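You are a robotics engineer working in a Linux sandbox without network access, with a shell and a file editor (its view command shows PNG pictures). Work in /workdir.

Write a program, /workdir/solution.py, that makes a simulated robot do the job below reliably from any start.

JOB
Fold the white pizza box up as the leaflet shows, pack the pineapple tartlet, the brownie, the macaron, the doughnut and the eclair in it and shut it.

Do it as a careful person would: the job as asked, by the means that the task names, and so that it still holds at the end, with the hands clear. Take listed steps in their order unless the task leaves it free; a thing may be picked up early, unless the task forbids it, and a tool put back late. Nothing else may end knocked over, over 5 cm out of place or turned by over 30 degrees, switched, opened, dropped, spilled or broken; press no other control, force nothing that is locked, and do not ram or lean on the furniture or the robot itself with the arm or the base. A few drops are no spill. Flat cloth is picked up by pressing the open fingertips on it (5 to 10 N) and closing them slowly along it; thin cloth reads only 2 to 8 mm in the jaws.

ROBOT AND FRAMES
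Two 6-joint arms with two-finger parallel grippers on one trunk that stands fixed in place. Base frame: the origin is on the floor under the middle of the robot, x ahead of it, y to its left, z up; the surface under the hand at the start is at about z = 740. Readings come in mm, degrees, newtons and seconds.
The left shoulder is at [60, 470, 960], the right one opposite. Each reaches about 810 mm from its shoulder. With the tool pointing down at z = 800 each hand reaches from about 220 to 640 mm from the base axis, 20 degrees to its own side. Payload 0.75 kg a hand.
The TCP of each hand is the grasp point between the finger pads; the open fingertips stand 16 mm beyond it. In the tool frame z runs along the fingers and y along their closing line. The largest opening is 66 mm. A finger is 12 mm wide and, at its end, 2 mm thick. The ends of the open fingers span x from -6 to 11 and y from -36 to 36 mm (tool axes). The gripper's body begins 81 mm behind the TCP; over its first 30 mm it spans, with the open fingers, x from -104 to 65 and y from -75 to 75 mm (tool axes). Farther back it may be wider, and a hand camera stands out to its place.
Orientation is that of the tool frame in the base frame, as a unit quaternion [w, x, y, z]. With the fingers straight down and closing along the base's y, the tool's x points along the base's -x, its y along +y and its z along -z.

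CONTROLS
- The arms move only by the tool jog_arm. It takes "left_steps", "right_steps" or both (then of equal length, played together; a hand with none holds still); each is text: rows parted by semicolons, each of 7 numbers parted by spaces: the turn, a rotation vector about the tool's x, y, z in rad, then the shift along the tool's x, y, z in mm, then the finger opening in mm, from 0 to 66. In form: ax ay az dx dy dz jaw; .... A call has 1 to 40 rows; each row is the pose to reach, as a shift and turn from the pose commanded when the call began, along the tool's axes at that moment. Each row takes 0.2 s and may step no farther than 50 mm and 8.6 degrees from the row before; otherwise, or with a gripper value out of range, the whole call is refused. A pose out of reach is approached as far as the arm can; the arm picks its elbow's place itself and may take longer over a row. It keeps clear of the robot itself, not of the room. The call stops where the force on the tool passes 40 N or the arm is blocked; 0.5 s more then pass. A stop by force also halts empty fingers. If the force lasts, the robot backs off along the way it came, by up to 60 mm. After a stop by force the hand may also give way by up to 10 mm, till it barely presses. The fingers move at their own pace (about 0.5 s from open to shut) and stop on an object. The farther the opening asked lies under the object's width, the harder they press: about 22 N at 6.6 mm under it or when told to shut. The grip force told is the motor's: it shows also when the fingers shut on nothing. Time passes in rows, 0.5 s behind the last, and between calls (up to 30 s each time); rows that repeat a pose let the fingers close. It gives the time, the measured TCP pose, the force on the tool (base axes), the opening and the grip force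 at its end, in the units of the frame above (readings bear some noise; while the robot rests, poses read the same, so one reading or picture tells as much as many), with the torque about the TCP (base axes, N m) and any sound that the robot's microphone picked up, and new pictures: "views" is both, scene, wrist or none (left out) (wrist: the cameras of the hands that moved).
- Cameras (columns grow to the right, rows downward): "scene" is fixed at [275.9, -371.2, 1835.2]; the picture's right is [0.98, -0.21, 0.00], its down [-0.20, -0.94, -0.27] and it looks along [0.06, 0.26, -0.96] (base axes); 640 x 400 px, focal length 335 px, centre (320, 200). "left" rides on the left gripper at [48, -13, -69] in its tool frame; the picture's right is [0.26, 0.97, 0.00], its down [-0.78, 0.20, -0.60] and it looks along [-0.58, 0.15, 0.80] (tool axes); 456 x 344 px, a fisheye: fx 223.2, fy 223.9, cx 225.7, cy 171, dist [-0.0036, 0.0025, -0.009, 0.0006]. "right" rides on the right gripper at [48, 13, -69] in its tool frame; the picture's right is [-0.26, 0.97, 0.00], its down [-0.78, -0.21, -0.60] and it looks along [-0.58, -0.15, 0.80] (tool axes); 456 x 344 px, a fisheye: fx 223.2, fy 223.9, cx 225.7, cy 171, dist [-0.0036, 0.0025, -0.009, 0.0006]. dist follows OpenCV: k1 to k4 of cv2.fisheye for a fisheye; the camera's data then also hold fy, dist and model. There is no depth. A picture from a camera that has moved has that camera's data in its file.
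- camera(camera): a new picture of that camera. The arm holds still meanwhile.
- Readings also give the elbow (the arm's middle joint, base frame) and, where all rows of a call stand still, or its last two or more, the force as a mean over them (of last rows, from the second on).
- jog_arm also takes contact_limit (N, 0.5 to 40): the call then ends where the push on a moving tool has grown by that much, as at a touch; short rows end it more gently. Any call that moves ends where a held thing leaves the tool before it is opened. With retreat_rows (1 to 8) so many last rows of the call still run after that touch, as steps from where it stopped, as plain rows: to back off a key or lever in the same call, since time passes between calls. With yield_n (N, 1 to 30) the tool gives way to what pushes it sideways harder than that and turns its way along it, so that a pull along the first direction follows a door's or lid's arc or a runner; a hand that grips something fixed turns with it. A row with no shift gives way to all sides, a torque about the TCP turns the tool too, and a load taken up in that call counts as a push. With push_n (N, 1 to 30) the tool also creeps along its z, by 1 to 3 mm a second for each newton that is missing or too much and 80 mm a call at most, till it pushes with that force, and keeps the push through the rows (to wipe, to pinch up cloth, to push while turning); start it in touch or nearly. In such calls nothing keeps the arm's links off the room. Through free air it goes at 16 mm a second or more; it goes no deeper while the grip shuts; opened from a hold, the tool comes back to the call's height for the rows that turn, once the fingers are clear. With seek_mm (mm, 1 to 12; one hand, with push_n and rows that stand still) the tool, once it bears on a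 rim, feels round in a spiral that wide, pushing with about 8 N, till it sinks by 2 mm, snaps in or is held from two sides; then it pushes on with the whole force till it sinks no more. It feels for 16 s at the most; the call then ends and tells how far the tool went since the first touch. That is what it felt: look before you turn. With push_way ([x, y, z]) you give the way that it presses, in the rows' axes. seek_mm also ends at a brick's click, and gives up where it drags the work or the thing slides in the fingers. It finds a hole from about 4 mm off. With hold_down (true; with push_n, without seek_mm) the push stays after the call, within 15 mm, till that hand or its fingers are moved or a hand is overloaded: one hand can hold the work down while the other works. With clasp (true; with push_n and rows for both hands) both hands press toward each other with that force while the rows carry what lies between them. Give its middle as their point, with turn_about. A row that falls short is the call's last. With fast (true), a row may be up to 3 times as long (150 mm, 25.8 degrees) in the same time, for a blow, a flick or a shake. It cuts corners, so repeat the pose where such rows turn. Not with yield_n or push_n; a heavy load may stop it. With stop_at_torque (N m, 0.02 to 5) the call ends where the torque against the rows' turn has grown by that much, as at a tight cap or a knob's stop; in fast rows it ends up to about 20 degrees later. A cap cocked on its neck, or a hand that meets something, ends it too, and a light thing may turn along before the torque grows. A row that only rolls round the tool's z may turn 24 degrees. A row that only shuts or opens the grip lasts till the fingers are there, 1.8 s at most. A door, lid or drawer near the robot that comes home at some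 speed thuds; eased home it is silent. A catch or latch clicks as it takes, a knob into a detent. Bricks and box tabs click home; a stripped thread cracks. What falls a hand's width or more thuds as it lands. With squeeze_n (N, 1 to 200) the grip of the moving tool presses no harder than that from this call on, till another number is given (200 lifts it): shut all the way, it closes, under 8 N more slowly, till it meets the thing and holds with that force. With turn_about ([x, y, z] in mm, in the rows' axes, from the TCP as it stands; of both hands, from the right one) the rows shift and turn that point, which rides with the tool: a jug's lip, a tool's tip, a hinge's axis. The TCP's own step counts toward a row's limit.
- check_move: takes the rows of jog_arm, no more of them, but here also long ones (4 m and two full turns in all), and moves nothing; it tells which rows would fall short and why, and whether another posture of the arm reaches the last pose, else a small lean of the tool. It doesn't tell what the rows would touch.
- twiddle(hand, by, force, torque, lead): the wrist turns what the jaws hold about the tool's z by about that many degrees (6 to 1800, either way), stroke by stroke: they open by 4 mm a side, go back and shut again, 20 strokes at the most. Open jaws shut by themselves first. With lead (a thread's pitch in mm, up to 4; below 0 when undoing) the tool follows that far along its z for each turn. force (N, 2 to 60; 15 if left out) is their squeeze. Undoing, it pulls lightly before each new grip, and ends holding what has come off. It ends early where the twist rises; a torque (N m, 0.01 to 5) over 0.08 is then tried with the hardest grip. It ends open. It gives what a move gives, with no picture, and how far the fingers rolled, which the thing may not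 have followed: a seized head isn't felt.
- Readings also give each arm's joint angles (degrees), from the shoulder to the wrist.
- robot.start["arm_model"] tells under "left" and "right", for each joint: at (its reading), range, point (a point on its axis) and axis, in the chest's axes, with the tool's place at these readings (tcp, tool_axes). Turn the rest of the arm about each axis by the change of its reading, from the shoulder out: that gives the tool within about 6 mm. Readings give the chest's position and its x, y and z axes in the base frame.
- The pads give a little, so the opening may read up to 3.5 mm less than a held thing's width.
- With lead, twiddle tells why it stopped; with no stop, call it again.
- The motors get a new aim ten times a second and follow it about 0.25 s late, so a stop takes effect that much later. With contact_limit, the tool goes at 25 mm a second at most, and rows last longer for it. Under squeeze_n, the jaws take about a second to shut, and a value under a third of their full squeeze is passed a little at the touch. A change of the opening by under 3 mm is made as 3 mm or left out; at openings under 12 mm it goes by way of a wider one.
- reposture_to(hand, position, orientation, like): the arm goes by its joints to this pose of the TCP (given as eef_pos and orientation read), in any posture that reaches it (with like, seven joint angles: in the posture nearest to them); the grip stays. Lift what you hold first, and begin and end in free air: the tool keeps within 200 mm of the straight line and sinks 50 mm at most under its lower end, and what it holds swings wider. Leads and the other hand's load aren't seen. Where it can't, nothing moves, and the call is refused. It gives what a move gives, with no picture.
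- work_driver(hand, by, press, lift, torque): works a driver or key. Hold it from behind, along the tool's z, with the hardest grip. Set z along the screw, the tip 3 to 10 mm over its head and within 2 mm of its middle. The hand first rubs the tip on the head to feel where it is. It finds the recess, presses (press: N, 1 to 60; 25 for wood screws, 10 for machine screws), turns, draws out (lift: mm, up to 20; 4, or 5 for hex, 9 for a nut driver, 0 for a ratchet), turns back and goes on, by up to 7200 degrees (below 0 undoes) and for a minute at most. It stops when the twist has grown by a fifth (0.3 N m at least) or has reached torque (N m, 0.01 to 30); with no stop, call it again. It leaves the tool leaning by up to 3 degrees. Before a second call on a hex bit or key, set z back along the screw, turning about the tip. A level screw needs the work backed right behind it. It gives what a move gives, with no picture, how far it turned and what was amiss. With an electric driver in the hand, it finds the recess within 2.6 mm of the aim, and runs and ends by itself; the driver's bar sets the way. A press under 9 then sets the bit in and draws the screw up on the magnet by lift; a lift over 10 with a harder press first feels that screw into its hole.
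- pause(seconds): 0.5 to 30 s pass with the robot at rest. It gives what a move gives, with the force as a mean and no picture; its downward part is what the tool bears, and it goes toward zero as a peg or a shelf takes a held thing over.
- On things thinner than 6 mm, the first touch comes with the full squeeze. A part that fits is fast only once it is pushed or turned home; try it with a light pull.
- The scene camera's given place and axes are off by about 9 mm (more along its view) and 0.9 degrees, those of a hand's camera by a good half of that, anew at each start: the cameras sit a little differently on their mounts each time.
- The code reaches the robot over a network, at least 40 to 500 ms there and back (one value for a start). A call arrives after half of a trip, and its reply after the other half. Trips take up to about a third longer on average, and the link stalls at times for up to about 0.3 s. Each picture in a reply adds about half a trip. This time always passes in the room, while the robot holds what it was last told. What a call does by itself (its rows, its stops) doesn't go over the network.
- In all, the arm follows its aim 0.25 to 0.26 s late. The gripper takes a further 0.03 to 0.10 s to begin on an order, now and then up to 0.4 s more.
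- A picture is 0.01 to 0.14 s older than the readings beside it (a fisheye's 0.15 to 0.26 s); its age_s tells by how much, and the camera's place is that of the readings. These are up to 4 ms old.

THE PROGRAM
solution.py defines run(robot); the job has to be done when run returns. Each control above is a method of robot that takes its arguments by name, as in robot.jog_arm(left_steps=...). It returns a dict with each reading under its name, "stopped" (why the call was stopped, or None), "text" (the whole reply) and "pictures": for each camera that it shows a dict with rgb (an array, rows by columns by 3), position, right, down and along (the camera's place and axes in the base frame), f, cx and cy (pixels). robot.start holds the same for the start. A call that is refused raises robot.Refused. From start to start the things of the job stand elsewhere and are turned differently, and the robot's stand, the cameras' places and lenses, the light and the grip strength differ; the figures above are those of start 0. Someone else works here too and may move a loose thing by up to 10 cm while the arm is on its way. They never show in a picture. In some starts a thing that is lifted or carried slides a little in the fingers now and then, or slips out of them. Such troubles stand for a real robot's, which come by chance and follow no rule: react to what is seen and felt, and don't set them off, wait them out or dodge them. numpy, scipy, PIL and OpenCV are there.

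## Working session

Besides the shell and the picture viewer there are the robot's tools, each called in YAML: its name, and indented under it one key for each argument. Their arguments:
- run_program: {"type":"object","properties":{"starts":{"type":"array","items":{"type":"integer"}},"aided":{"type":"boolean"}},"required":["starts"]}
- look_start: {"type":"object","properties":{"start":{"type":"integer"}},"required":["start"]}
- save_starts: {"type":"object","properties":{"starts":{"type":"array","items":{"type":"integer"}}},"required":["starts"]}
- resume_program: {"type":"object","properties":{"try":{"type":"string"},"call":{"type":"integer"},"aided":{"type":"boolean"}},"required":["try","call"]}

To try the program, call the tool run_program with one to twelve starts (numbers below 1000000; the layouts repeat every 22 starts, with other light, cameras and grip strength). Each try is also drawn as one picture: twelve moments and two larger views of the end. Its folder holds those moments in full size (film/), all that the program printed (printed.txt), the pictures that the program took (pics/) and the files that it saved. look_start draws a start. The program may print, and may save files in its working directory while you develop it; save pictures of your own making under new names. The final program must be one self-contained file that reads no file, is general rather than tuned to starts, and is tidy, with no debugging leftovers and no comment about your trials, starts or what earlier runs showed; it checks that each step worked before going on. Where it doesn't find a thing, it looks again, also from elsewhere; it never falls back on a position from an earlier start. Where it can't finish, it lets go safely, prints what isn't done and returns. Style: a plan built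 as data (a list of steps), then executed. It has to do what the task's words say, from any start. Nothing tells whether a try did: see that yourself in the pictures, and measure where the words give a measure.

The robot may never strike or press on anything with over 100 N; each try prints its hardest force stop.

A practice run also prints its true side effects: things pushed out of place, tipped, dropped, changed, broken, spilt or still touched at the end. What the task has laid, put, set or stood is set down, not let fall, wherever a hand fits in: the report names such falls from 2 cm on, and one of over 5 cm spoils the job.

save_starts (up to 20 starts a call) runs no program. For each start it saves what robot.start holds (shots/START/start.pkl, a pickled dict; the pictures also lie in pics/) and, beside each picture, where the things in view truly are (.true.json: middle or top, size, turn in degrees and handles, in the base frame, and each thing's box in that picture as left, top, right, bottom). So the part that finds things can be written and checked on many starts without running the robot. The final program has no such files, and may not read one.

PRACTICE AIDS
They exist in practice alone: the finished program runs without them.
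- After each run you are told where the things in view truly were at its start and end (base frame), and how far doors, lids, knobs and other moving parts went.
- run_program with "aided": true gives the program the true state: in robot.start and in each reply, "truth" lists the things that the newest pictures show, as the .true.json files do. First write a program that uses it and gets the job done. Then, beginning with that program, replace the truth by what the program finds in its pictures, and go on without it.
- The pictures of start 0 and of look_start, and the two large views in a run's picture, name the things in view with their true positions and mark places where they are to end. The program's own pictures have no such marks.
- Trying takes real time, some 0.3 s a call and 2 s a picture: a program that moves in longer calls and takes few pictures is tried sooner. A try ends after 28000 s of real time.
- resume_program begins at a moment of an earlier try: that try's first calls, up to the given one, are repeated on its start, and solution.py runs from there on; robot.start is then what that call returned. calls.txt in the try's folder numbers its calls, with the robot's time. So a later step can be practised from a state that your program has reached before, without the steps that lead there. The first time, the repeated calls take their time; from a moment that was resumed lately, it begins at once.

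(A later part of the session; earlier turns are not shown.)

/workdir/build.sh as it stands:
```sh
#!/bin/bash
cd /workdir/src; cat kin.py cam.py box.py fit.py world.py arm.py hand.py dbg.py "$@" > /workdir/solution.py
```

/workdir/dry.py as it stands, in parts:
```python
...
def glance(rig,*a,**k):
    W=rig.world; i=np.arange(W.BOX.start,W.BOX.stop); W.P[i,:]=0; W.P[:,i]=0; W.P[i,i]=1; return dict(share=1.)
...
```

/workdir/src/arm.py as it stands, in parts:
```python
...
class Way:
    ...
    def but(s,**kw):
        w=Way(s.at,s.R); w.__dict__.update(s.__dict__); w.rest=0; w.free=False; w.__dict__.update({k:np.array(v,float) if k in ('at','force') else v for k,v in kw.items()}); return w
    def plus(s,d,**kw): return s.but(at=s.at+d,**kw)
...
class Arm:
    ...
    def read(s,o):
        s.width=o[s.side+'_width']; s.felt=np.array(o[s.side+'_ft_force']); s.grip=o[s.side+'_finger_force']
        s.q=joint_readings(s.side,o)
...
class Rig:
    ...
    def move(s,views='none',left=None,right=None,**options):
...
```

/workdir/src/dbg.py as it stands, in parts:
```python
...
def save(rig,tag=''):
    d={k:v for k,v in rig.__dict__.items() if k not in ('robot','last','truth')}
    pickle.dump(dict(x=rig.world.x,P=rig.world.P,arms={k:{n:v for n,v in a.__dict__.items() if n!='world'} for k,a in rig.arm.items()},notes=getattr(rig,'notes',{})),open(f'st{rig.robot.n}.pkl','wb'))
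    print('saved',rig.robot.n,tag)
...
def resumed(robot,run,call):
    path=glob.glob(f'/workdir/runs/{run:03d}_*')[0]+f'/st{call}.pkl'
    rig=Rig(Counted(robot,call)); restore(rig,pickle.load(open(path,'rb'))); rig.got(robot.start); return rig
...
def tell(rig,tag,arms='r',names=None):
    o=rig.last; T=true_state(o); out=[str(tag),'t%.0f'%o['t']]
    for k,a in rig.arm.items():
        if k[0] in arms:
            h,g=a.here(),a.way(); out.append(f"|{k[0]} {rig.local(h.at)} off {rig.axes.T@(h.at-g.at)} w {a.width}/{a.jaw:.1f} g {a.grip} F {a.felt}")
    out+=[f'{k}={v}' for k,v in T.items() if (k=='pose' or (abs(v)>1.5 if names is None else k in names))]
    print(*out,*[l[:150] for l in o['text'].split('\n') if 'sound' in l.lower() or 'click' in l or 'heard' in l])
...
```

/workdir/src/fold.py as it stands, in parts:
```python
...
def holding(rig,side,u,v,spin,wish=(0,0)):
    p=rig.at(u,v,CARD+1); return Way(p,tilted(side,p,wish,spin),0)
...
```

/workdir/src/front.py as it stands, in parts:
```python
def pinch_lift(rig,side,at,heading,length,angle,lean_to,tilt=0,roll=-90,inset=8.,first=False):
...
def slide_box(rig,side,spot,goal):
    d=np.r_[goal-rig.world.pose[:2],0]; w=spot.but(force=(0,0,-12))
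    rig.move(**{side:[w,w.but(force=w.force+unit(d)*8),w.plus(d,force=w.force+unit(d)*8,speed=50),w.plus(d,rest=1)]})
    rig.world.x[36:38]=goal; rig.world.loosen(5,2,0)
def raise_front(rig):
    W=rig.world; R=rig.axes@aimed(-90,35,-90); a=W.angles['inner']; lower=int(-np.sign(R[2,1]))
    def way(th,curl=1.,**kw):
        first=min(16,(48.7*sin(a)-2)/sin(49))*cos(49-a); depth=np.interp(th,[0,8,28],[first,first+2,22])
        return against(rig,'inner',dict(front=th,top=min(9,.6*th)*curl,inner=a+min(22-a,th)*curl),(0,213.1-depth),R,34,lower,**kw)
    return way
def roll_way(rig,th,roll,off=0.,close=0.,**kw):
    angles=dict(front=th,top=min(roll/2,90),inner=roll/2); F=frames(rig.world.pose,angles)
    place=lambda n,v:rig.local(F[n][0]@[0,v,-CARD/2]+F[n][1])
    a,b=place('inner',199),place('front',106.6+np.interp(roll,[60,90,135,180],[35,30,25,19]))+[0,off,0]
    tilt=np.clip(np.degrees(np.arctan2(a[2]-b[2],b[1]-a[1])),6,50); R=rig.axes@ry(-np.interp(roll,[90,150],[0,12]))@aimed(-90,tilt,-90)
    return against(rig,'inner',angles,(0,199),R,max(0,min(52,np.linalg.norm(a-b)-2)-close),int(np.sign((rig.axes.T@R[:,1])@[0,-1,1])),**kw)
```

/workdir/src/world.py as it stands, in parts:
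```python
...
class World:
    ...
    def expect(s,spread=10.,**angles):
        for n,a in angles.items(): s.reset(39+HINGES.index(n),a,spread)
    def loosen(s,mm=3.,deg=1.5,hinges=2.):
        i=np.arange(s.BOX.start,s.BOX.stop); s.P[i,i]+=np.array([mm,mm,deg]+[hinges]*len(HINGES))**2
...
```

```bash
cd /workdir && cat runs/043_start10/printed.txt | cut -c1-330; cat dev.py; cat src/fit.py
```

```text
top t169 |r [ 75.6 -79.3  30. ] off [3.3 0.7 5.2] w 46.2/45.0 g 2.0 F [16.2  5.8 -0.5] pose=[397.0, -104.0, 741.0, 2.0, 0] sideF=134.5 sideN=67.2
held t200 |r [ 73.9 -79.7  31.2] off [1.6 0.3 6.4] w 46.2/45.0 g 2.0 F [ 6.4  0.5 -1.4] pose=[395.0, -104.0, 741.0, 1.0, 0] sideF=132.3 sideN=67.2
seen [ 401.1 -106.7    0.6] sideF=84~5(79.7) (85, 0.75) [395.0, -104.0, 741.0, 1.0, 0]
off t203 pose=[395.0, -104.0, 741.0, 1.0, 0] sideF=79.7 sideN=67.2
saved 67 sideF
top t209 |r [-74.6 -79.7  27.8] off [-2.3  0.3  3. ] w 46.5/45.0 g 2.8 F [-12.3  -7.7  14.5] pose=[395.0, -104.0, 741.0, 1.0, 0] bearN=-4.6 fearN=-4.7 sideN=137.8 sideF=79.7
held t240 |r [-71.6 -79.7  25.4] off [0.7 0.3 0.6] w 46.5/45.0 g 2.0 F [-4.7 -2.4  9.2] pose=[396.0, -103.0, 741.0, 1.0, 0] bearN=-18.1 sideN=142.6 fearN=-18.1 sideF=79.7
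seen [ 401.2 -105.8    1.3] sideF=84~5(79.7) (73, 0.72) [396.0, -103.0, 741.0, 1.0, 0]
off t242 pose=[396.0, -103.0, 741.0, 1.0, 0] bearN=-6.7 sideN=85.0 fearN=-6.7 sideF=79.7
saved 70 sideN
seen [ 401.4 -106.3    1.5] sideF=79~3(79.7) (119, 0.65) [396.0, -103.0, 741.0, 1.0, 0]
bearN t250 |l [ 2.5 81.5  5.4] off [1.5 2.4 1.6] w 0.0/0.0 g 25.8 F [ 2.8  0.3 19.4] |r [ -76.5 -126.3   29.1] off [-6.9  0.2 -2.7] w 0.0/0.0 g 25.8 F [-14.5  -9.5   6. ] pose=[405.0, -100.0, 743.0, 5.0, 1] bearN=17.9 back=-5.1 fearN=-6.7 sideN=109.6 sideF=79.7
top t252 |l [ 5.4 83.9  5.2] off [4.5 4.8 1.4] w 0.0/0.0 g 25.9 F [ 4.2  1.9 20.9] |r [-88.3 -69.4  35. ] off [-1.9  0.8 -0.2] w 0.0/0.0 g 25.8 F [ 8.   6.4 -5.7] pose=[412.0, -97.0, 741.0, 8.0, 0] bearN=5.7 sideN=90.9 fearN=-6.7 sideF=79.6
seen [ 401.4 -106.3    1.5] sideN=76~8(85.1) bearN=82~8(5.6) sideF=79~3(79.6) (90, 0.26) [413.0, -97.0, 741.0, 9.0, 0]
left t254 pose=[413.0, -97.0, 741.0, 9.0, 0] bearN=5.6 fearN=-6.7 sideN=85.1 sideF=79.6
saved 74 bearN
seen [414.4 -99.9   7.7] sideN=76~8(85.1) bearN=82~8(?) (63, 0.63) [413.0, -97.0, 741.0, 9.0, 0]
bearF t261 |l [ 0.6 77.9  5.2] off [4.7 3.9 1.4] w 0.0/0.0 g 25.9 F [ 3.3  1.8 19.5] |r [  74.5 -124.    36.5] off [1.  0.8 0.4] w 0.0/0.0 g 25.5 F [18.8  4.8 -5.7] pose=[413.0, -97.0, 741.0, 9.0, 0] bearF=65.8 fearN=-6.7 sideN=85.1 sideF=88.7
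top t263 |l [ 0.6 77.9  5.2] off [4.7 3.9 1.4] w 0.0/0.0 g 26.0 F [ 3.3  0.7 19.7] |r [ 90.4 -73.8  37.4] off [ 0.5 -3.  -0. ] w 0.0/0.0 g 25.8 F [-18.3 -10.3   3.1] pose=[413.0, -97.0, 741.0, 9.0, 0] bearF=156.8 sideF=76.8 fearN=-6.7 sideN=85.1
seen [ 418.7 -100.3    8.1] sideN=76~8(85.1) bearN=82~8(?) sideF=78~1(73.6) bearF=82~8(79.8) (68, 0.69) [413.0, -97.0, 741.0, 9.0, 0]
left t265 pose=[413.0, -97.0, 741.0, 9.0, 0] bearF=79.8 fearN=-6.7 sideN=85.1 sideF=73.6
saved 78 bearF
seen [ 418.7 -101.     8.8] sideN=80~1(85.0) bearN=93~4(5.6) sideF=78~1(73.6) bearF=81~8(79.7) (104, 0.64) [411.0, -99.0, 741.0, 9.0, 0]
fearN t282 |l [-75.8 126.8  34.4] off [-3.4  0.8 -0.2] w 0.0/0.0 g 26.0 F [-9.4 11.7  3. ] |r [ -0.2 -44.3   4.1] off [ 0.4 -0.1  0.3] w 0.0/0.0 g 25.7 F [ 3.9  2.9 19.4] pose=[412.0, -99.0, 741.0, 9.0, 0] fearN=58.5 bearF=79.7 sideN=92.3 sideF=73.6 bearN=5.6
top t284 |l [-91.7  72.3  36.3] off [-0.8  2.5  0.2] w 0.0/0.0 g 25.5 F [-5.7 13.4  2.6] |r [ -0.2 -44.4   4.2] off [ 0.4 -0.2  0.4] w 0.0/0.0 g 25.7 F [ 3.4  2.8 18.9] pose=[412.0, -99.0, 741.0, 9.0, 0] fearN=158.3 sideN=74.3 bearF=79.7 sideF=73.6 bearN=5.6
seen [ 417.1 -100.6    8.7] sideN=77~1(73.9) bearN=94~3(5.6) sideF=77~1(73.6) bearF=74~6(79.7) (85, 0.68) [412.0, -99.0, 741.0, 9.0, 0]
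left t286 pose=[412.0, -99.0, 741.0, 9.0, 0] fearN=80.5 bearF=79.7 sideF=73.6 sideN=73.9 bearN=5.6
top t289 |l [-110.5   88.7   41.5] off [1.1 0.7 2.1] w 0.0/0.0 g 25.6 F [-7.4 10.5  2.7] pose=[412.0, -99.0, 741.0, 9.0, 0] fearN=80.5 sideN=92.0 bearF=79.7 sideF=73.6 bearN=5.6
seen [ 418.  -102.1    8.8] sideN=80~1(85.3) bearN=94~2(5.6) sideF=77~1(73.6) bearF=74~6(79.7) (110, 0.72) [412.0, -99.0, 741.0, 9.0, 0]
off t291 pose=[412.0, -99.0, 741.0, 9.0, 0] fearN=80.5 bearF=79.7 sideN=85.3 sideF=73.6 bearN=5.6
saved 87 N
seen [ 417.9 -100.1    8.7] sideN=80~1(85.3) bearN=94~2(5.6) sideF=77~1(73.6) bearF=74~5(79.7) (63, 0.75) [412.0, -99.0, 741.0, 9.0, 0]
fearF t298 |l [ 73.4 123.8  38.7] off [0.8 0.8 2.7] w 0.0/0.0 g 25.6 F [-9.5  9.6  4.1] |r [  0.4 -45.3   4.1] off [ 0.2 -0.3  0.4] w 0.0/0.0 g 25.5 F [ 2.4  2.6 18. ] pose=[412.0, -99.0, 741.0, 9.0, 0] fearF=63.1 bearF=79.7 sideF=85.0 sideN=85.3 bearN=5.6
top t300 |l [92.4 72.2 36.8] off [-0.4  2.6  0.3] w 0.0/0.0 g 25.5 F [-14.7  10.7   3.5] |r [  0.4 -45.3   4.1] off [ 0.2 -0.3  0.4] w 0.0/0.0 g 26.4 F [ 2.9  2.3 17.5] pose=[412.0, -99.0, 741.0, 9.0, 0] fearF=155.6 sideF=68.9 bearF=79.7 sideN=85.3 bearN=5.6
seen [ 418.  -100.5    8.6] sideN=80~1(85.3) bearN=93~2(5.6) sideF=73~1(68.9) bearF=70~3(79.7) (81, 0.75) [412.0, -99.0, 741.0, 9.0, 0]
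left t302 pose=[412.0, -99.0, 741.0, 9.0, 0] fearF=78.4 bearF=79.7 sideN=85.3 sideF=68.9 bearN=5.6
top t306 |l [109.5  88.9  38.2] off [ 0.2  0.9 -1. ] w 0.0/0.0 g 25.8 F [ 18.7 -11.1  -8.5] pose=[412.0, -100.0, 741.0, 9.0, 0] fearF=78.4 bearF=79.7 sideF=92.0 sideN=85.3 bearN=5.6
seen [418.4 -99.7   8.6] sideN=80~1(85.3) bearN=93~2(5.6) bearF=72~3(79.7) (68, 0.74) [412.0, -100.0, 741.0, 9.0, 0]
off t307 pose=[412.0, -100.0, 741.0, 9.0, 0] fearF=78.4 bearF=79.7 sideN=85.3 sideF=80.0 bearN=5.6 fearN=80.4
saved 93 F
import sys,json,pickle,glob,os
import numpy as np, cv2
from PIL import Image, ImageDraw
np.set_printoptions(precision=2,suppress=True,linewidth=170)
def use(*names,g=None):
    for n in names: exec(compile(open(f'/workdir/src/{n}.py').read(),n,'exec'),g)
use('kin','cam',g=globals())
def pic(path):
    d=json.load(open(path.replace('.png','')+'.json')); d['rgb']=np.array(Image.open(path.replace('.png','')+'.png').convert('RGB')); return d
def load(path): return Cam(pic(path))
def sheet(ims,cols,out='/workdir/v/a.png',scale=1.0):
    ims=[cv2.resize(i,None,fx=scale,fy=scale,interpolation=cv2.INTER_CUBIC if scale>1 else cv2.INTER_AREA) if scale!=1 else i for i in ims]
    h=max(i.shape[0] for i in ims); w=max(i.shape[1] for i in ims)
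    W=np.zeros((h*((len(ims)+cols-1)//cols),w*cols,3),np.uint8)
    for k,i in enumerate(ims): W[h*(k//cols):h*(k//cols)+i.shape[0],w*(k%cols):w*(k%cols)+i.shape[1]]=i
    Image.fromarray(W).save(out)
def rundir(n): return glob.glob(f'/workdir/runs/{int(n):03d}_*')[0]
def truth(i):
    T={}
    for c in ['scene','left','right']:
        for t in json.load(open(f'/workdir/shots/{i}/pics/000_{c}.true.json'))['things']: T[t['name'].replace('white pizza ','')]=t
    return T
def rectify(cam,c,yaw,z=742.5,ur=(-180,180),vr=(-440,250),s=2.):
    v,u=np.meshgrid(np.arange(vr[1],vr[0],-1/s),np.arange(ur[1],ur[0],-1/s))
    P=np.stack([u,v,0*u],-1)@rz(yaw).T+[c[0],c[1],z]
    uv=cam.project(P).astype(np.float32)
    return cv2.remap(cam.rgb,uv[...,0],uv[...,1],cv2.INTER_CUBIC)
use('box',g=globals())
def draw(cam,pose,angles={},scale=2,names=None,col=(255,0,0)):
    im=cv2.resize(cam.rgb,None,fx=scale,fy=scale,interpolation=cv2.INTER_CUBIC)
    F=frames(pose,angles)
    for n,p in PANELS.items():
        if names and n not in names: continue
        R,t=F[n]; poly=p['poly']
        for a,b in zip(poly,np.roll(poly,-1,0)):
            P=np.linspace(a,b,max(2,int(np.linalg.norm(a-b)/5)))@R.T+t
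            ok=((P-cam.p)@cam.R[:,2])>5
            for x,y in (cam.project(P[ok])+.5)*scale-.5:
                if abs(x)<5000 and abs(y)<5000: cv2.circle(im,(int(round(x)),int(round(y))),1,col,-1)
    return im
use('fit','world','arm','hand','dbg',g=globals()); np.set_printoptions(precision=2)
def drawm(fit,j=0,scale=2):
    cam=fit['cams'][j]; m=fit['marks']
    im=cv2.resize(cam.rgb,None,fx=scale,fy=scale,interpolation=cv2.INTER_CUBIC)
    for uv,n,w,s,ms,c in zip(m['uv'],m['nrm'],m['weight'],m['seen'],m['miss'],m['cam']):
        x,y=((uv+n*(s-ms if w>.05 else 0))+.5)*scale-.5
        if c==j: cv2.circle(im,(int(round(x)),int(round(y))),2,(0,200,0) if w>.5 else (255,0,0),-1)
    return im
def show(run,sel=None,cols=3,scale=1.0,crop=None,pat='*'):
    fs=sorted(glob.glob(rundir(run)+f'/pics/{pat}.png')); fs=[f for f in fs if not os.path.basename(f).startswith('000')]
    if sel is not None: fs=[fs[i] for i in sel] if not isinstance(sel,slice) else fs[sel]
    ims=[]
    for f in fs:
        im=np.array(Image.open(f).convert('RGB'))
        if crop: im=im[crop[1]:crop[3],crop[0]:crop[2]]
        im=cv2.resize(im,None,fx=scale,fy=scale,interpolation=cv2.INTER_CUBIC); cv2.putText(im,os.path.basename(f)[:-4],(4,16),0,.55,(255,255,0),2); ims.append(im)
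    sheet(ims,cols)
class Fake:
    def __init__(s,start=0): s.start=pickle.load(open(f'/workdir/shots/{start}/start.pkl','rb'))
def fake(run=None,call=None):
    rig=Rig(Fake())
    if run: restore(rig,pickle.load(open(rundir(run)+f'/st{call}.pkl','rb')))
    return rig
def canon(pose=(390,-100,0)):
    rig=Rig(Fake()); rig.world.x[36:39]=pose; return rig
def solids(rig,side,w):
    try: return arm_solids(rig.world,side,rig.arm[side].joints(w),w.jaw)
    except Trouble: return None
def audit(rig,frames_,skip={},far=40):
    """frames_: list of (ways dict, angles). skip: side -> (parts, panels) allowed to touch. Worst gaps."""
    worst={}
    def note(k,d,what):
        if what is not None and (k not in worst or d<worst[k][0]): worst[k]=(round(float(d)),)+what
    for n,(ways,ang) in enumerate(frames_):
        S={k:solids(rig,k,w) for k,w in ways.items()}
        for k,v in S.items():
            if v is None: note(k+' reach',-99,(n,)); continue
            q=rig.arm[k].joints(ways[k]); note(k+' q3',q[2],(n,)); note(k+' q5',min(q[4],126-q[4]),(n,))
            d,i,j=gap(v,PLATFORM,far); note(k+' platform',d,i is not None and (PARTS[i],n) or None)
            note(k+' table',min((s.points@R.T+t)[:,2].min() for s,R,t in v[2:])-TABLE,(n,))
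            names=[x for x in NAMES if x not in skip.get(k,())]
            d,i,j=gap(v[:2],box_solids(rig.world.pose,ang,names),far); note(k+' fingers',d,i is not None and (PARTS[i],names[j],n) or None)
            d,i,j=gap(v[2:],box_solids(rig.world.pose,ang),far); note(k+' body',d,i is not None and (PARTS[i+2],NAMES[j],n) or None)
        if len(S)==2 and all(v is not None for v in S.values()):
            d,i,j=gap(S['left'],S['right'],far); note('hands',d,i is not None and (PARTS[i],PARTS[j],n) or None)
    return worst
from scipy import ndimage
NAMES=list(PANELS)
def _marks():
    """Short pieces of the blank's edges, creases and slots: (panel, middle, half-length vector, outward, kind)."""
    M=[]
    def line(name,a,b,out,kind,step=14.):
        a,b=np.array(a,float),np.array(b,float); n=max(1,int(round(np.linalg.norm(b-a)/step)))
        for k in range(n): M.append((NAMES.index(name),a+(b-a)*(k+.5)/n,(b-a)/n/2,out,kind))
    for name,p in PANELS.items():
        poly=p['poly']
        for i,(a,b) in enumerate(zip(poly,np.roll(poly,-1,0))):
            out=unit(np.cross(b-a,[0,0,1.])); out=out*np.sign(out@(a-poly.mean(0)))
            if i in p['free']: line(name,a,b,out,0)
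            elif i==0 and name not in ('base','top','inner'): line(name,a,b,out,1,20.)
    for s in (-1,1): line('base',(s*39,100,0),(s*74,100,0),np.array([0,1.,0]),2,12.)
    for s in (-1,1):
        line('front',(s*102.5,110,0),(s*102.5,155,0),np.array([1.,0,0]),3); line('back',(s*102.5,-110,0),(s*102.5,-155,0),np.array([1.,0,0]),3)
    M=[m for m in M if not (NAMES[m[0]] in ('inner','front') and 35<abs(m[1][0])<78)]
    for s in (-1,1): line('inner',(s*42,216.1,0),(s*71,216.1,0),np.array([0,1.,0]),0)
    return [np.array(x) for x in zip(*M)]
M_PANEL,M_AT,M_HALF,M_OUT,M_KIND=_marks()
def stacked(F): return np.array([F[n][0] for n in NAMES]),np.array([F[n][1] for n in NAMES])
def hidden(F,eye,P,own=None,grow=1.5,slack=4.):
    """Which of the points P lie behind a panel, seen from eye."""
    out=np.zeros(len(P),bool)
    for k,n in enumerate(NAMES):
        R,t=F[n]; e=R.T@(eye-t); Q=(P-t)@R
        with np.errstate(divide='ignore',invalid='ignore'): s=e[2]/(e[2]-Q[:,2])
        s=np.nan_to_num(s,posinf=9,neginf=9)
        hit=(s>0)&(s<1)&(np.abs(Q[:,2])>CARD/2+.3)&((1-s)*np.linalg.norm(Q-e,axis=1)>slack)
        X=e+(Q-e)*s[:,None]; poly=PANELS[n]['poly']; c=poly.mean(0)
        for a,b in zip(poly,np.roll(poly,-1,0)):
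            m=unit([a[1]-b[1],b[0]-a[0],0]); m=m*np.sign(m@(a-c)); hit&=(X-a)@m<grow
        if own is not None: hit&=own!=k
        out|=hit
    return out
def prepare(cam):
    if hasattr(cam,'lum'): return
    g=cam.rgb.astype(np.float32); cam.lum=cv2.GaussianBlur(np.log(.75*g[...,0]+.25*g[...,2]+8),(0,0),.7)
    v=cv2.GaussianBlur(g.max(2),(0,0),1.); top=np.percentile(v,90)
    dark=cv2.morphologyEx((v<.36*top).astype(np.uint8),cv2.MORPH_OPEN,np.ones((5,5),np.uint8))
    dark[:2]=dark[-2:]=1; dark[:,:2]=dark[:,-2:]=1
    cam.clear=cv2.distanceTransform(1-dark,cv2.DIST_L2,3)
def sample(img,uv):
    uv=uv.astype(np.float32); flat=uv.reshape(uv.shape[0],-1,2)
    return cv2.remap(img,flat[...,0],flat[...,1],cv2.INTER_LINEAR,borderMode=cv2.BORDER_CONSTANT).reshape(uv.shape[:-1])
def match(cam,F,angles,reach,skip=()):
    """For each visible mark the best edges within reach (px) across it. Gives panel, point, pixel, normal, offsets, scores."""
    Rs,ts=stacked(F); R,t=Rs[M_PANEL],ts[M_PANEL]
    eye=np.einsum('nji,nj->ni',R,cam.p-t)-M_AT; face=np.sign(eye[:,2]); rim=np.sign((eye*M_OUT).sum(1))
    fold=np.array([abs(angles.get(n,0.)) for n in NAMES])[M_PANEL]
    at=M_AT.copy(); at[:,2]=CARD/2*np.where(M_KIND==0,-face*rim,face)
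    bent=(M_KIND==1)&(fold>25); at[bent]-=(M_OUT*(face*CARD/2*np.tan(np.radians(np.minimum(fold,90)/2)))[:,None])[bent]
    world=lambda X:np.einsum('nij,nj->ni',R,X)+t
    P=world(at); uv=cam.project(P); half=(cam.project(world(at+M_HALF))-cam.project(world(at-M_HALF)))/2
    size=np.linalg.norm(half,axis=1); nrm=half[:,::-1]*[1,-1]/(size[:,None]+1e-9)
    side=((cam.project(world(at+M_OUT))-uv)*nrm).sum(1); nrm*=np.sign(side)[:,None]
    ok=((P-cam.p)@cam.R[:,2]>15)&(size>1.2)&(sample(cam.clear,uv[:,None])[:,0]>2)&~np.isin(M_PANEL,[NAMES.index(n) for n in skip])
    ok&=np.abs(eye[:,2])>.12*np.linalg.norm(eye,axis=1)
    ok&=(M_KIND!=3)|((fold<5)&(np.where(M_AT[:,0]>0,angles['sideF'],angles['sideN'])<30))
    ok[ok]=~hidden(F,cam.p,P[ok],M_PANEL[ok])
    i=np.flatnonzero(ok)
    if not len(i): return None
    rays=cam.ray(uv[i]+nrm[i]*5); beyond=cam.p+rays*np.clip((TABLE-5-cam.p[2])/np.minimum(rays[:,2],-1e-3),0,2000)[:,None]
    on_card=hidden(F,cam.p,beyond,M_PANEL[i],0,0)
    pad=7; off=np.arange(-reach-pad,reach+pad+1.)
    grid=uv[i,None,None]+nrm[i,None,None]*off[None,:,None,None]+half[i,None,None]*np.linspace(-.85,.85,7)[None,None,:,None]
    prof=sample(cam.lum,grid).mean(2); free=sample(cam.clear,grid).min(2)
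    step=-ndimage.gaussian_filter1d(prof,1.,axis=1,order=1)*3.
    wide=np.clip(np.abs(side[i])*1.6,1.,3.)
    ridge=np.array([ndimage.gaussian_filter1d(p,w,order=2)*w*w*3 for p,w in zip(prof,wide)])
    kind=M_KIND[i]; high=P[i,2]>TABLE+7
    slit=(kind==0)&on_card&~high
    score=np.where(((kind==0)&~on_card&~high)[:,None],step,np.abs(step))
    lines=((kind==1)&~bent[i])|(kind>=2)
    score=np.where(lines[:,None],ridge*np.where(kind==1,3.,.7)[:,None],score)
    score[slit]=0; score[free<3.5]=0
    mid=score[:,pad:-pad]; lo,hi=score[:,pad-1:-pad-1],score[:,pad+1:score.shape[1]-pad+1]
    peak=np.where((mid>=lo)&(mid>hi)&(mid>.035)&(free[:,pad-1:-pad-1]>=3.5)&(free[:,pad+1:score.shape[1]-pad+1]>=3.5),mid,0)
    best=np.argsort(-peak,axis=1)[:,:5]; take=lambda a:np.take_along_axis(a,best,1)
    shift=best-reach+np.clip(.5*(take(lo)-take(hi))/(take(lo)-2*take(mid)+take(hi)-1e-9),-.5,.5)
    keep=~slit&(free[:,pad+reach]>=3.5)
    if not keep.any(): return None
    return dict(mark=i[keep],panel=M_PANEL[i][keep],P=P[i][keep],uv=uv[i][keep],nrm=nrm[i][keep],shift=shift[keep],
                score=np.minimum(take(peak),.25)[keep]/.25,trust=np.where(kind==1,.5,1.)[keep])
def _carried():
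    C=np.zeros((len(NAMES),len(HINGES)))
    for i,n in enumerate(NAMES):
        while n!='base': C[i,HINGES.index(n)]=1; n=PANELS[n]['parent']
    return C
CARRIED=_carried()
def slopes(cam,F,P,nrm,panel):
    """How far the marks move across themselves in the picture, for each number of the camera and of the box."""
    uv=cam.project(P); G=np.array([((cam.project(P+.05*e)-uv)*nrm).sum(1)/.05 for e in np.eye(3)]).T
    about=lambda o:np.cross(P-o,G)*np.pi/180
    hinges=[about(F[n][0]@PANELS[n]['at']+F[n][1])@(F[n][0]@PANELS[n]['axis']) for n in HINGES]
    return np.c_[-G,-about(cam.p)],np.c_[G[:,:2],about(F['base'][1])[:,2],np.array(hinges).T*CARRIED[panel]]
def unpack(cams,y):
    k=6*len(cams); return [moved(c,y[6*j:6*j+3],y[6*j+3:6*j+6]) for j,c in enumerate(cams)],y[k:k+3],dict(zip(HINGES,y[k+3:]))
def gather(cams,y,reach,skip):
    cams,pose,angles=unpack(cams,y); F=frames(pose,angles); ms=[]
    for j,c in enumerate(cams):
        m=match(c,F,angles,reach,skip)
        if m:
            own,box=slopes(c,F,m['P'],m['nrm'],m['panel']); m['J']=np.zeros((len(own),len(y))); m['J'][:,6*j:6*j+6]=own; m['J'][:,6*len(cams):]=box
            m['cam']=np.full(len(own),j); ms.append(m)
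    return {k:np.concatenate([m[k] for m in ms]) for k in ms[0]} if ms else None
def guesses(m,cov,keep=4,beam=120,noise=1.8):
    """Pairs marks with edges one after the other, following the likeliest pairings. Gives a few unlike changes."""
    w,V=np.linalg.eigh(cov); L=V*np.sqrt(np.maximum(w,0)); J=m['J']@L; _,sv,U=np.linalg.svd(J,full_matrices=False); U=U[sv>.3][:14]; J=J@U.T
    D=np.zeros((1,len(U))); P=np.eye(len(U))[None]; gain=np.zeros(1)
    for i in np.random.default_rng(0).permutation(len(J))[:160]:
        Pj=P@J[i]; S=Pj@J[i]+noise**2; e=m['shift'][i]-(D@J[i])[:,None]
        g=np.log(14*m['score'][i]*m['trust'][i]+1e-9)-.5*e*e/S[:,None]-.5*np.log(S/noise**2)[:,None]
        sure=S<(1.6*noise)**2; g=np.c_[g,np.zeros(len(g))]; g[sure[:,None]&(g<g.max(1,keepdims=True))]=-1e9
        total=(gain[:,None]+g).ravel(); best=np.argsort(-total)[:beam]; best=best[total[best]>total[best[0]]-25]
        h,k=np.divmod(best,g.shape[1]); K=Pj[h]/S[h,None]*(k<e.shape[1])[:,None]
        D=D[h]+K*e[h,np.minimum(k,e.shape[1]-1)][:,None]; P=P[h]-K[:,:,None]*Pj[h][:,None,:]; gain=total[best]
    out=[]
    for d in D:
        if len(out)<keep and all(np.percentile(np.abs(J@(d-o)),90)>4 for o in out): out.append(d)
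    return [L@U.T@d for d in out]
def refine(cams,y0,info,y,skip):
    for reach in (8,5,3):
        m=gather(cams,y,reach,skip)
        if not m: return None
        J=m['J']; d=np.zeros(len(y))
        for sigma in np.geomspace(max(reach*.5,1.),max(reach*.2,.8),5):
            like=m['score']*np.exp(-.5*((m['shift']-(J@d)[:,None])/sigma)**2)
            w=like/(like.sum(1,keepdims=True)+.12); m['weight']=w.sum(1); m['seen']=(w*m['shift']).sum(1)/(m['weight']+1e-9)
            W=m['weight']*m['trust']/max(sigma,1.2)**2; H=J.T@(J*W[:,None])+info
            d=np.linalg.solve(H,J.T@(W*m['seen'])-info@(y-y0))
        y=y+d
    m['miss']=m['seen']-J@d
    return dict(y=y,cov=np.linalg.inv(H),marks=m,share=np.average(m['weight'],weights=m['trust']),merit=2*(m['weight']-.3)@m['trust']-.5*(y-y0)@info@(y-y0))
def adjust(cams,y0,cov,skip=()):
    """Fits the cameras' places, the box's pose and its hinges to the pictures, starting from what is expected."""
    info=np.linalg.inv(cov); spread=np.sqrt(np.diag(cov)); starts=[y0]; narrow=np.ones(len(y0)); fits=[]
    for i in range(len(y0)-len(HINGES),len(y0)):
        if spread[i]>12:
            narrow[i]=9/spread[i]; starts+=[y0+np.eye(len(y0))[i]*d*s for d in np.arange(16,2.5*spread[i],16) for s in (-1,1)]
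    near=cov*narrow*narrow[:,None]
    for y in starts:
        m=gather(cams,y,3,skip)
        if not m: continue
        reach=3*np.percentile(np.sqrt(np.einsum('ij,jk,ik->i',m['J'],near,m['J'])),85)
        m=gather(cams,y,int(np.clip(reach,6,60)),skip)
        fits+=[refine(cams,y0,info,y+d,skip) for d in guesses(m,near,4 if len(starts)==1 else 2)]
    return max((f for f in fits if f),key=lambda f:f['merit'],default=None)
def moved(cam,shift,turn):
    c=Cam.__new__(Cam); c.__dict__.update(cam.__dict__); c.p=cam.p+shift; c.R=rotmat(np.radians(turn))@cam.R; return c

def finger_marks(width):
    """Points on the fingers' outline as the hand's camera sees it, with their tangents and a point inside (tool axes)."""
    lines=[((7.89,2.43,15.56),(.206,.423,-1),np.linspace(4,38,8)),((-1.75,.17,15.37),(-.357,.098,-1),np.linspace(4,45,8)),
           ((7.89,.17,15.56),(-9.64,0,-.2),np.linspace(.25,.75,3))]
    out=[]
    for s in (-1,1):
        m=np.array([1,s,1])
        out+=[((np.array(a)+t*np.array(b)+[0,width/2,0])*m,np.array(b)*m,np.array([2,width/2+3,0])*m) for a,b,ts in lines for t in ts]
    return [np.array(x) for x in zip(*out)]
```

View /workdir/runs/043_start10/film.png

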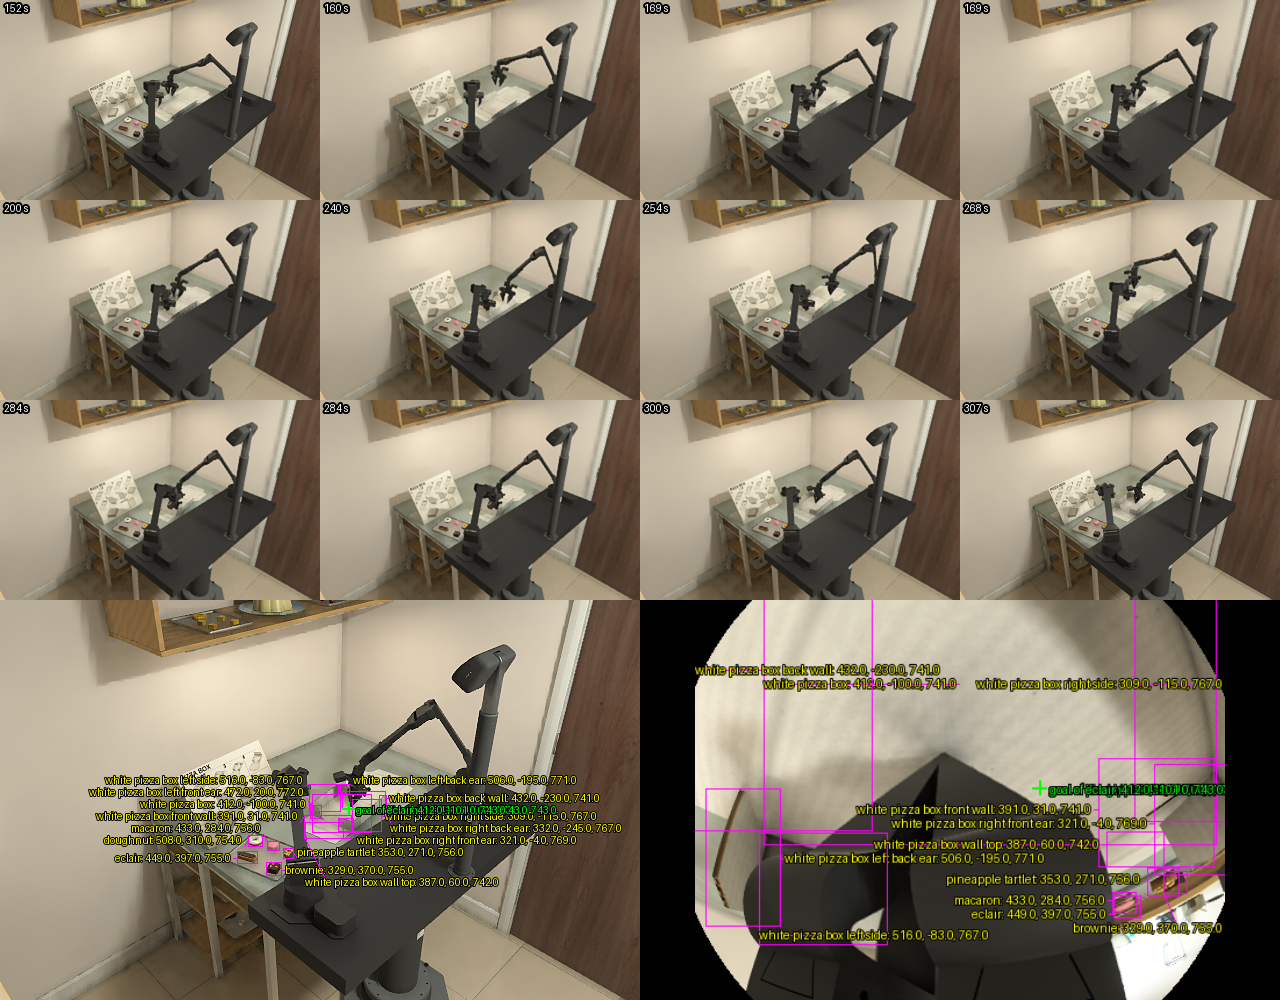

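```bash
cd /workdir
cat > src/e18.py <<'EOF'
def run(robot):
    rig=resumed(robot,43,93); W=rig.world; N=('front','top','inner','fearN','fearF','sideN','sideF'); W.expect(2,bearN=5.6,sideN=85,sideF=80,fearN=80,fearF=78,bearF=80)
    rig.move(right=holding(rig,'right',0,-45,90,(0,.5)).but(force=(0,0,-12)))
    pinch_lift(rig,'left',(22,164.4),90,48.7,0,30,tilt=-14,roll=90,first=True); W.loosen(4,1,0); W.expect(3,inner=7); glance(rig); tell(rig,'lifted','l',N); save(rig)
    W.expect(2,inner=6.5)
    way=raise_front(rig); rig.move(right=rig.arm['right'].way().but(force=(0,0,-20)))
    w=way(0,off=3); z=w.R[:,2]
    rig.move(left=[w.plus(-z*45+[0,0,10],free=True),w.plus(-z*22),w.but(speed=40)]); tell(rig,'under','l',N)
    for part in np.array_split(np.linspace(0,88,17),3):
        rig.move(left=[way(x,push=1,speed=60) for x in part]); tell(rig,part[-1],'l',N)
    rig.move(left=[way(x,c,off=o) for x,c,o in ((75,.7,0),(60,.4,2),(45,0,5))]+[way(42,0,off=5).plus(-z*40,rest=2)],views='wrist'); tell(rig,'rest','l',N)
    save(rig)
    w=roll_way(rig,42,10,off=10); z=w.R[:,2]
    rig.move(left=[w.plus([0,45,30]),w.plus([0,25,0]),w.but(speed=60)]); tell(rig,'ready','l',N)
    for part in ([(55,20),(70,28),(85,32)],[(90,40),(90,50),(90,60)],[(90,70),(90,80),(90,90)],[(90,100),(90,110),(90,120)],[(90,130),(90,140),(90,150)],[(90,160),(90,170),(90,180)]):
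        rig.move(left=[roll_way(rig,*x,speed=50) for x in part],views='wrist' if part[-1][1]%60==0 else 'none'); tell(rig,part[-1],'l',N)
    save(rig)
    rig.move(left=rig.arm['left'].way().but(pinch=True,rest=4),squeeze_n=200); tell(rig,'pinch','l',N)
    rig.move(left=rig.arm['left'].way().but(pinch=False,jaw=40,rest=3),views='wrist'); tell(rig,'open','l',N); save(rig)
EOF
./build.sh common.py fold.py front.py e18.py && python dry.py
```

```text
Traceback (most recent call last):
  File "/workdir/dry.py", line 57, in <module>
    g['run'](robot); print('time',round(robot.t),'calls',robot.calls,'pics',robot.pics)
    ~~~~~~~~^^^^^^^
  File "solution.py", line 663, in run
    pinch_lift(rig,'left',(22,164.4),90,48.7,0,30,tilt=-14,roll=90,first=True); W.loosen(4,1,0); W.expect(3,inner=7); glance(rig); tell(rig,'lifted','l',N); save(rig)
    ~~~~~~~~~~^^^^^^^^^^^^^^^^^^^^^^^^^^^^^^^^^^^^^^^^^^^^^^^^^^^^^^^^^^^^^^^^
  File "solution.py", line 642, in pinch_lift
    rig.move(**{side:[pin(x,arm.width-1,10,pinch=True) for x in part]}); tell(rig,part[-1],side[0])
    ~~~~~~~~^^^^^^^^^^^^^^^^^^^^^^^^^^^^^^^^^^^^^^^^^^^^^^^^^^^^^^^^^^^
  File "solution.py", line 415, in move
    n=max(s.arm[k].count(*now[k],nxt[k]) for k in paths); rest=max(w.rest for w in nxt.values())
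  File "solution.py", line 415, in <genexpr>
    n=max(s.arm[k].count(*now[k],nxt[k]) for k in paths); rest=max(w.rest for w in nxt.values())
          ~~~~~~~~~~~~~~^^^^^^^^^^^^^^^^
  File "solution.py", line 386, in count
    poses=[fk(s.side,q) for q in [qa]+[x[0] for x in s.leg(a,qa,b,n)]]
                                                     ~~~~~^^^^^^^^^^
  File "solution.py", line 378, in leg
    w=blend(a,b,k/n); q=qa+(qb-qa)*k/n if b.free else s.joints(w,q)
                                                      ~~~~~~~~^^^^^
  File "solution.py", line 372, in joints
    if q is None or q[2]<27 or q[4]<12 or np.any(q<LIM[:,0]+2) or np.any(q>LIM[:,1]-2): raise Trouble(f'{s.side} hand cannot reach {np.round(w.at)} {q}')
                                                                                        ^^^^^^^^^^^^^^^^^^^^^^^^^^^^^^^^^^^^^^^^^^^^^^^^^^^^^^^^^^^^^^^^^
dry.Trouble: left hand cannot reach [417.  58. 744.] [ 57.4  68.8  35.3 -25.2  99.1  63.9]
```

```bash
cd /workdir && python - <<'EOF'
s=open('src/e18.py').read()
s=s.replace("""    rig.move(right=holding(rig,'right',0,-45,90,(0,.5)).but(force=(0,0,-12)))
""","""    spot=holding(rig,'right',0,-45,90,(0,.5)); rig.move(right=spot.but(force=(0,0,-12))); slide_box(rig,'right',spot,np.array([405,-80.]))
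""")
open('src/e18.py','w').write(s)
EOF
./build.sh common.py fold.py front.py e18.py && python dry.py
```

```text
6 pinch_lift 642 | left body 10 camera/fearN 7/8
7 pinch_lift 643 | left body 11 camera/fearN 0/17
19 run 675 | hands-15 8 rail/mount 2/3
20 run 675 | hands-15 9 rail/mount 0/3
time 54 calls 23 pics 7
```

resume_program:
  try: "043_start10"
  call: 93
  aided: true

```text
start 10: the program ran to its end; ended at 360 s after 23 calls; force stops 0; side effects: sweets box is still touched; picture: runs/044_start10/film.png
truly, at the start (base frame, mm): white pizza box middle [426.0, -47.0, 741.0], turned 176.0 degrees; pineapple tartlet middle [353.0, 271.0, 756.0], turned -76.0 degrees; white pizza box inside top [426.0, -49.0, 743.0], turned 176.0 degrees; brownie middle [329.0, 370.0, 755.0], turned -64.0 degrees; macaron middle [433.0, 284.0, 756.0], turned -76.0 degrees; doughnut middle [508.0, 310.0, 754.0], turned -76.0 degrees; eclair middle [449.0, 397.0, 755.0], turned -68.0 degrees; white pizza box right side middle [299.0, -37.0, 741.0], turned to 0.0 degrees (shut 90.0, open 0.0); white pizza box right front ear middle [310.0, 95.0, 741.0], turned to -0.0 degrees (shut 90.0, open 0.0); white pizza box front wall middle [436.0, 85.0, 741.0], turned to -0.0 degrees (shut 90.0, open 0.0); white pizza box wall top middle [439.0, 113.0, 741.0], turned to -0.0 degrees (shut 90.0, open 0.0); white pizza box right back ear middle [289.0, -169.0, 741.0], turned to 0.0 degrees (shut 90.0, open 0.0); white pizza box inner wall middle [441.0, 142.0, 741.0], turned to 0.0 degrees (shut 90.0, open 0.0); baking tray middle [417.0, 338.0, 746.0], turned -76.0 degrees; white pizza box back wall middle [416.0, -179.0, 741.0], turned to -0.0 degrees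 (shut 90.0, open 0.0); white pizza box left side middle [553.0, -57.0, 741.0], turned to 0.0 degrees (shut 90.0, open 0.0)
truly, at the end (base frame, mm): white pizza box middle [387.0, -79.0, 741.0], turned -152.0 degrees; pineapple tartlet middle [353.0, 271.0, 756.0], turned -76.0 degrees; white pizza box inside top [388.0, -80.0, 743.0], turned -152.0 degrees; brownie middle [329.0, 370.0, 755.0], turned -64.0 degrees; macaron middle [433.0, 284.0, 756.0], turned -76.0 degrees; doughnut middle [508.0, 310.0, 754.0], turned -76.0 degrees; eclair middle [449.0, 397.0, 755.0], turned -68.0 degrees; white pizza box left front ear middle [415.0, 83.0, 770.0], turned to 25.2 degrees (shut 90.0, open 0.0); white pizza box front wall middle [325.0, 38.0, 741.0], turned to -0.0 degrees (shut 90.0, open 0.0); white pizza box back wall middle [449.0, -196.0, 741.0], turned to 0.1 degrees (shut 90.0, open 0.0); white pizza box wall top middle [312.0, 64.0, 742.0], turned to 0.0 degrees (shut 90.0, open 0.0); white pizza box inner wall middle [299.0, 89.0, 742.0], turned to -0.0 degrees (shut 90.0, open 0.0); white pizza box left back ear middle [514.0, -134.0, 776.0], turned to 79.3 degrees (shut 90.0, open 0.0); white pizza box right side middle [296.0, -127.0, 767.0], turned to 85.0 degrees (shut 90.0, open 0.0); white pizza box right front ear middle [270.0, -18.0, 769.0], turned to 80.1 degrees (shut 90.0, open 0.0); white pizza box left side middle [486.0, -26.0, 765.0], turned to 66.1 degrees (shut 90.0, open 0.0)
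truly, parts that move: white pizza box right side turns from 90 (shut) to 0 (open) degrees: 0 at the start, 0 to 142.6 on the way, 85 at the end; white pizza box right front ear turns from 90 (shut) to 0 (open) degrees: -0 at the start, -18.1 to 158.3 on the way, 80.1 at the end; white pizza box front wall turns from 90 (shut) to 0 (open) degrees: -0 at the start, -0 to 1.2 on the way, -0 at the end; white pizza box wall top turns from 90 (shut) to 0 (open) degrees: -0 at the start, -0 to 1.5 on the way, 0 at the end; white pizza box right back ear turns from 90 (shut) to 0 (open) degrees: 0 at the start, -18.1 to 17.9 on the way, 5.5 at the end; white pizza box inner wall turns from 90 (shut) to 0 (open) degrees: 0 at the start, 0 to 0 on the way, -0 at the end; white pizza box back wall turns from 90 (shut) to 0 (open) degrees: -0 at the start, -5.1 to 0.1 on the way, 0.1 at the end; white pizza box left side turns from 90 (shut) to 0 (open) degrees: 0 at the start, 0 to 134.5 on the way, 66.1 at the end
 -1.  173.1  52.4] off [-1.   0.   1.3] w 33.9/34.0 g 0.0 F [-8.   7.8  3.7] pose=[387.0, -79.0, 741.0, 28.0, 0] fearF=25.2 top=0.0 front=-0.0 inner=-0.0 sideN=85.0 sideF=66.1
60.5 t340 |l [  0.7 134.6  80. ] off [ 0.7 -0.6  1.1] w 33.9/34.0 g 0.1 F [-8.   8.6  1.9] pose=[387.0, -79.0, 741.0, 28.0, 0] fearF=25.2 sideN=85.0 front=-0.0 top=0.0 sideF=66.1 inner=-0.0
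88.0 t342 |l [-1.6 96.  83.6] off [-1.6 -0.   0.4] w 33.9/34.0 g 0.1 F [-7.6  9.1  1.3] pose=[387.0, -79.0, 741.0, 28.0, 0] fearF=25.2 sideN=85.0 front=-0.0 sideF=66.1 top=0.0 fearN=80.1
rest t344 |l [  0.  195.7  90.9] off [ 0.  -0.2  3.1] w 33.9/34.0 g 0.1 F [ 8.2 -7.5 -6.4] pose=[387.0, -79.0, 741.0, 28.0, 0] fearF=25.2 sideN=85.0 sideF=66.1 top=0.0 inner=-0.0 front=-0.0
saved 107 
ready t346 |l [ -0.1 175.   64.4] off [-0.1 -0.1  0.4] w 49.7/49.4 g 0.1 F [-7.1  5.4  4.8] pose=[387.0, -79.0, 741.0, 28.0, 0] fearF=25.2 inner=-0.0 top=0.0 front=-0.0 sideN=85.0 sideF=66.1
(85, 32) t349 |l [ 0.6 95.2 89.6] off [ 0.6 -0.5 -0.9] w 52.8/52.0 g 0.2 F [-6.3  7.4  4.7] pose=[387.0, -79.0, 741.0, 28.0, 0] fearF=25.2 front=-0.0 top=0.0 sideN=85.0 inner=-0.0 sideF=66.1
(90, 60) t351 |l [ 0.3 75.8 75.9] off [ 0.3  1.8 -1. ] w 49.7/50.8 g 0.0 F [-5.2  6.5  4.9] pose=[387.0, -79.0, 741.0, 28.0, 0] fearF=25.2 front=-0.0 top=0.0 sideN=85.0 sideF=66.1 inner=-0.0
(90, 90) t353 |l [-0.4 67.7 59.4] off [-0.4  0.5  0.5] w 46.5/47.0 g 0.0 F [-7.5  9.1  2.3] pose=[387.0, -79.0, 741.0, 28.0, 0] fearF=25.2 front=-0.0 top=0.0 sideN=85.0 sideF=66.1 fearN=80.1
(90, 120) t354 |l [-1.9 69.5 40.9] off [-1.9 -0.2  0.5] w 37.8/37.7 g 0.0 F [-8.2 11.1  2.3] pose=[387.0, -79.0, 741.0, 28.0, 0] fearF=25.2 front=-0.0 top=0.0 sideN=85.0 sideF=66.1 fearN=80.1
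(90, 150) t355 |l [ 0.6 79.3 33. ] off [ 0.6 -1.4  7.6] w 24.1/24.5 g 0.0 F [  7.6 -12.6  -3.5] pose=[387.0, -79.0, 741.0, 28.0, 0] fearF=25.2 front=-0.0 top=0.0 sideF=66.1 sideN=85.0 fearN=80.1
(90, 180) t356 |l [ 0.1 96.7 21.2] off [ 0.1 -0.4  3.4] w 8.4/7.9 g 0.1 F [  9.5 -14.1  -5.3] pose=[387.0, -79.0, 741.0, 28.0, 0] fearF=25.2 front=-0.0 top=0.0 sideN=85.0 inner=-0.0 sideF=66.1
saved 114 
pinch t358 |l [  0.1 101.3  20.8] off [0.1 4.3 3. ] w 0.0/7.9 g 24.1 F [  9.7 -14.   -4.8] pose=[387.0, -79.0, 741.0, 28.0, 0] fearF=25.2 front=-0.0 top=0.0 sideN=85.0 inner=-0.0 sideF=66.1
open t360 |l [-0.5 98.  20.2] off [-0.5  0.9  2.4] w 39.9/40.0 g 0.0 F [  8.9 -13.4  -4.9] pose=[387.0, -79.0, 741.0, 28.0, 0] fearF=25.2 front=-0.0 top=0.0 inner=-0.0 sideN=85.0 fearN=80.1
saved 116
```

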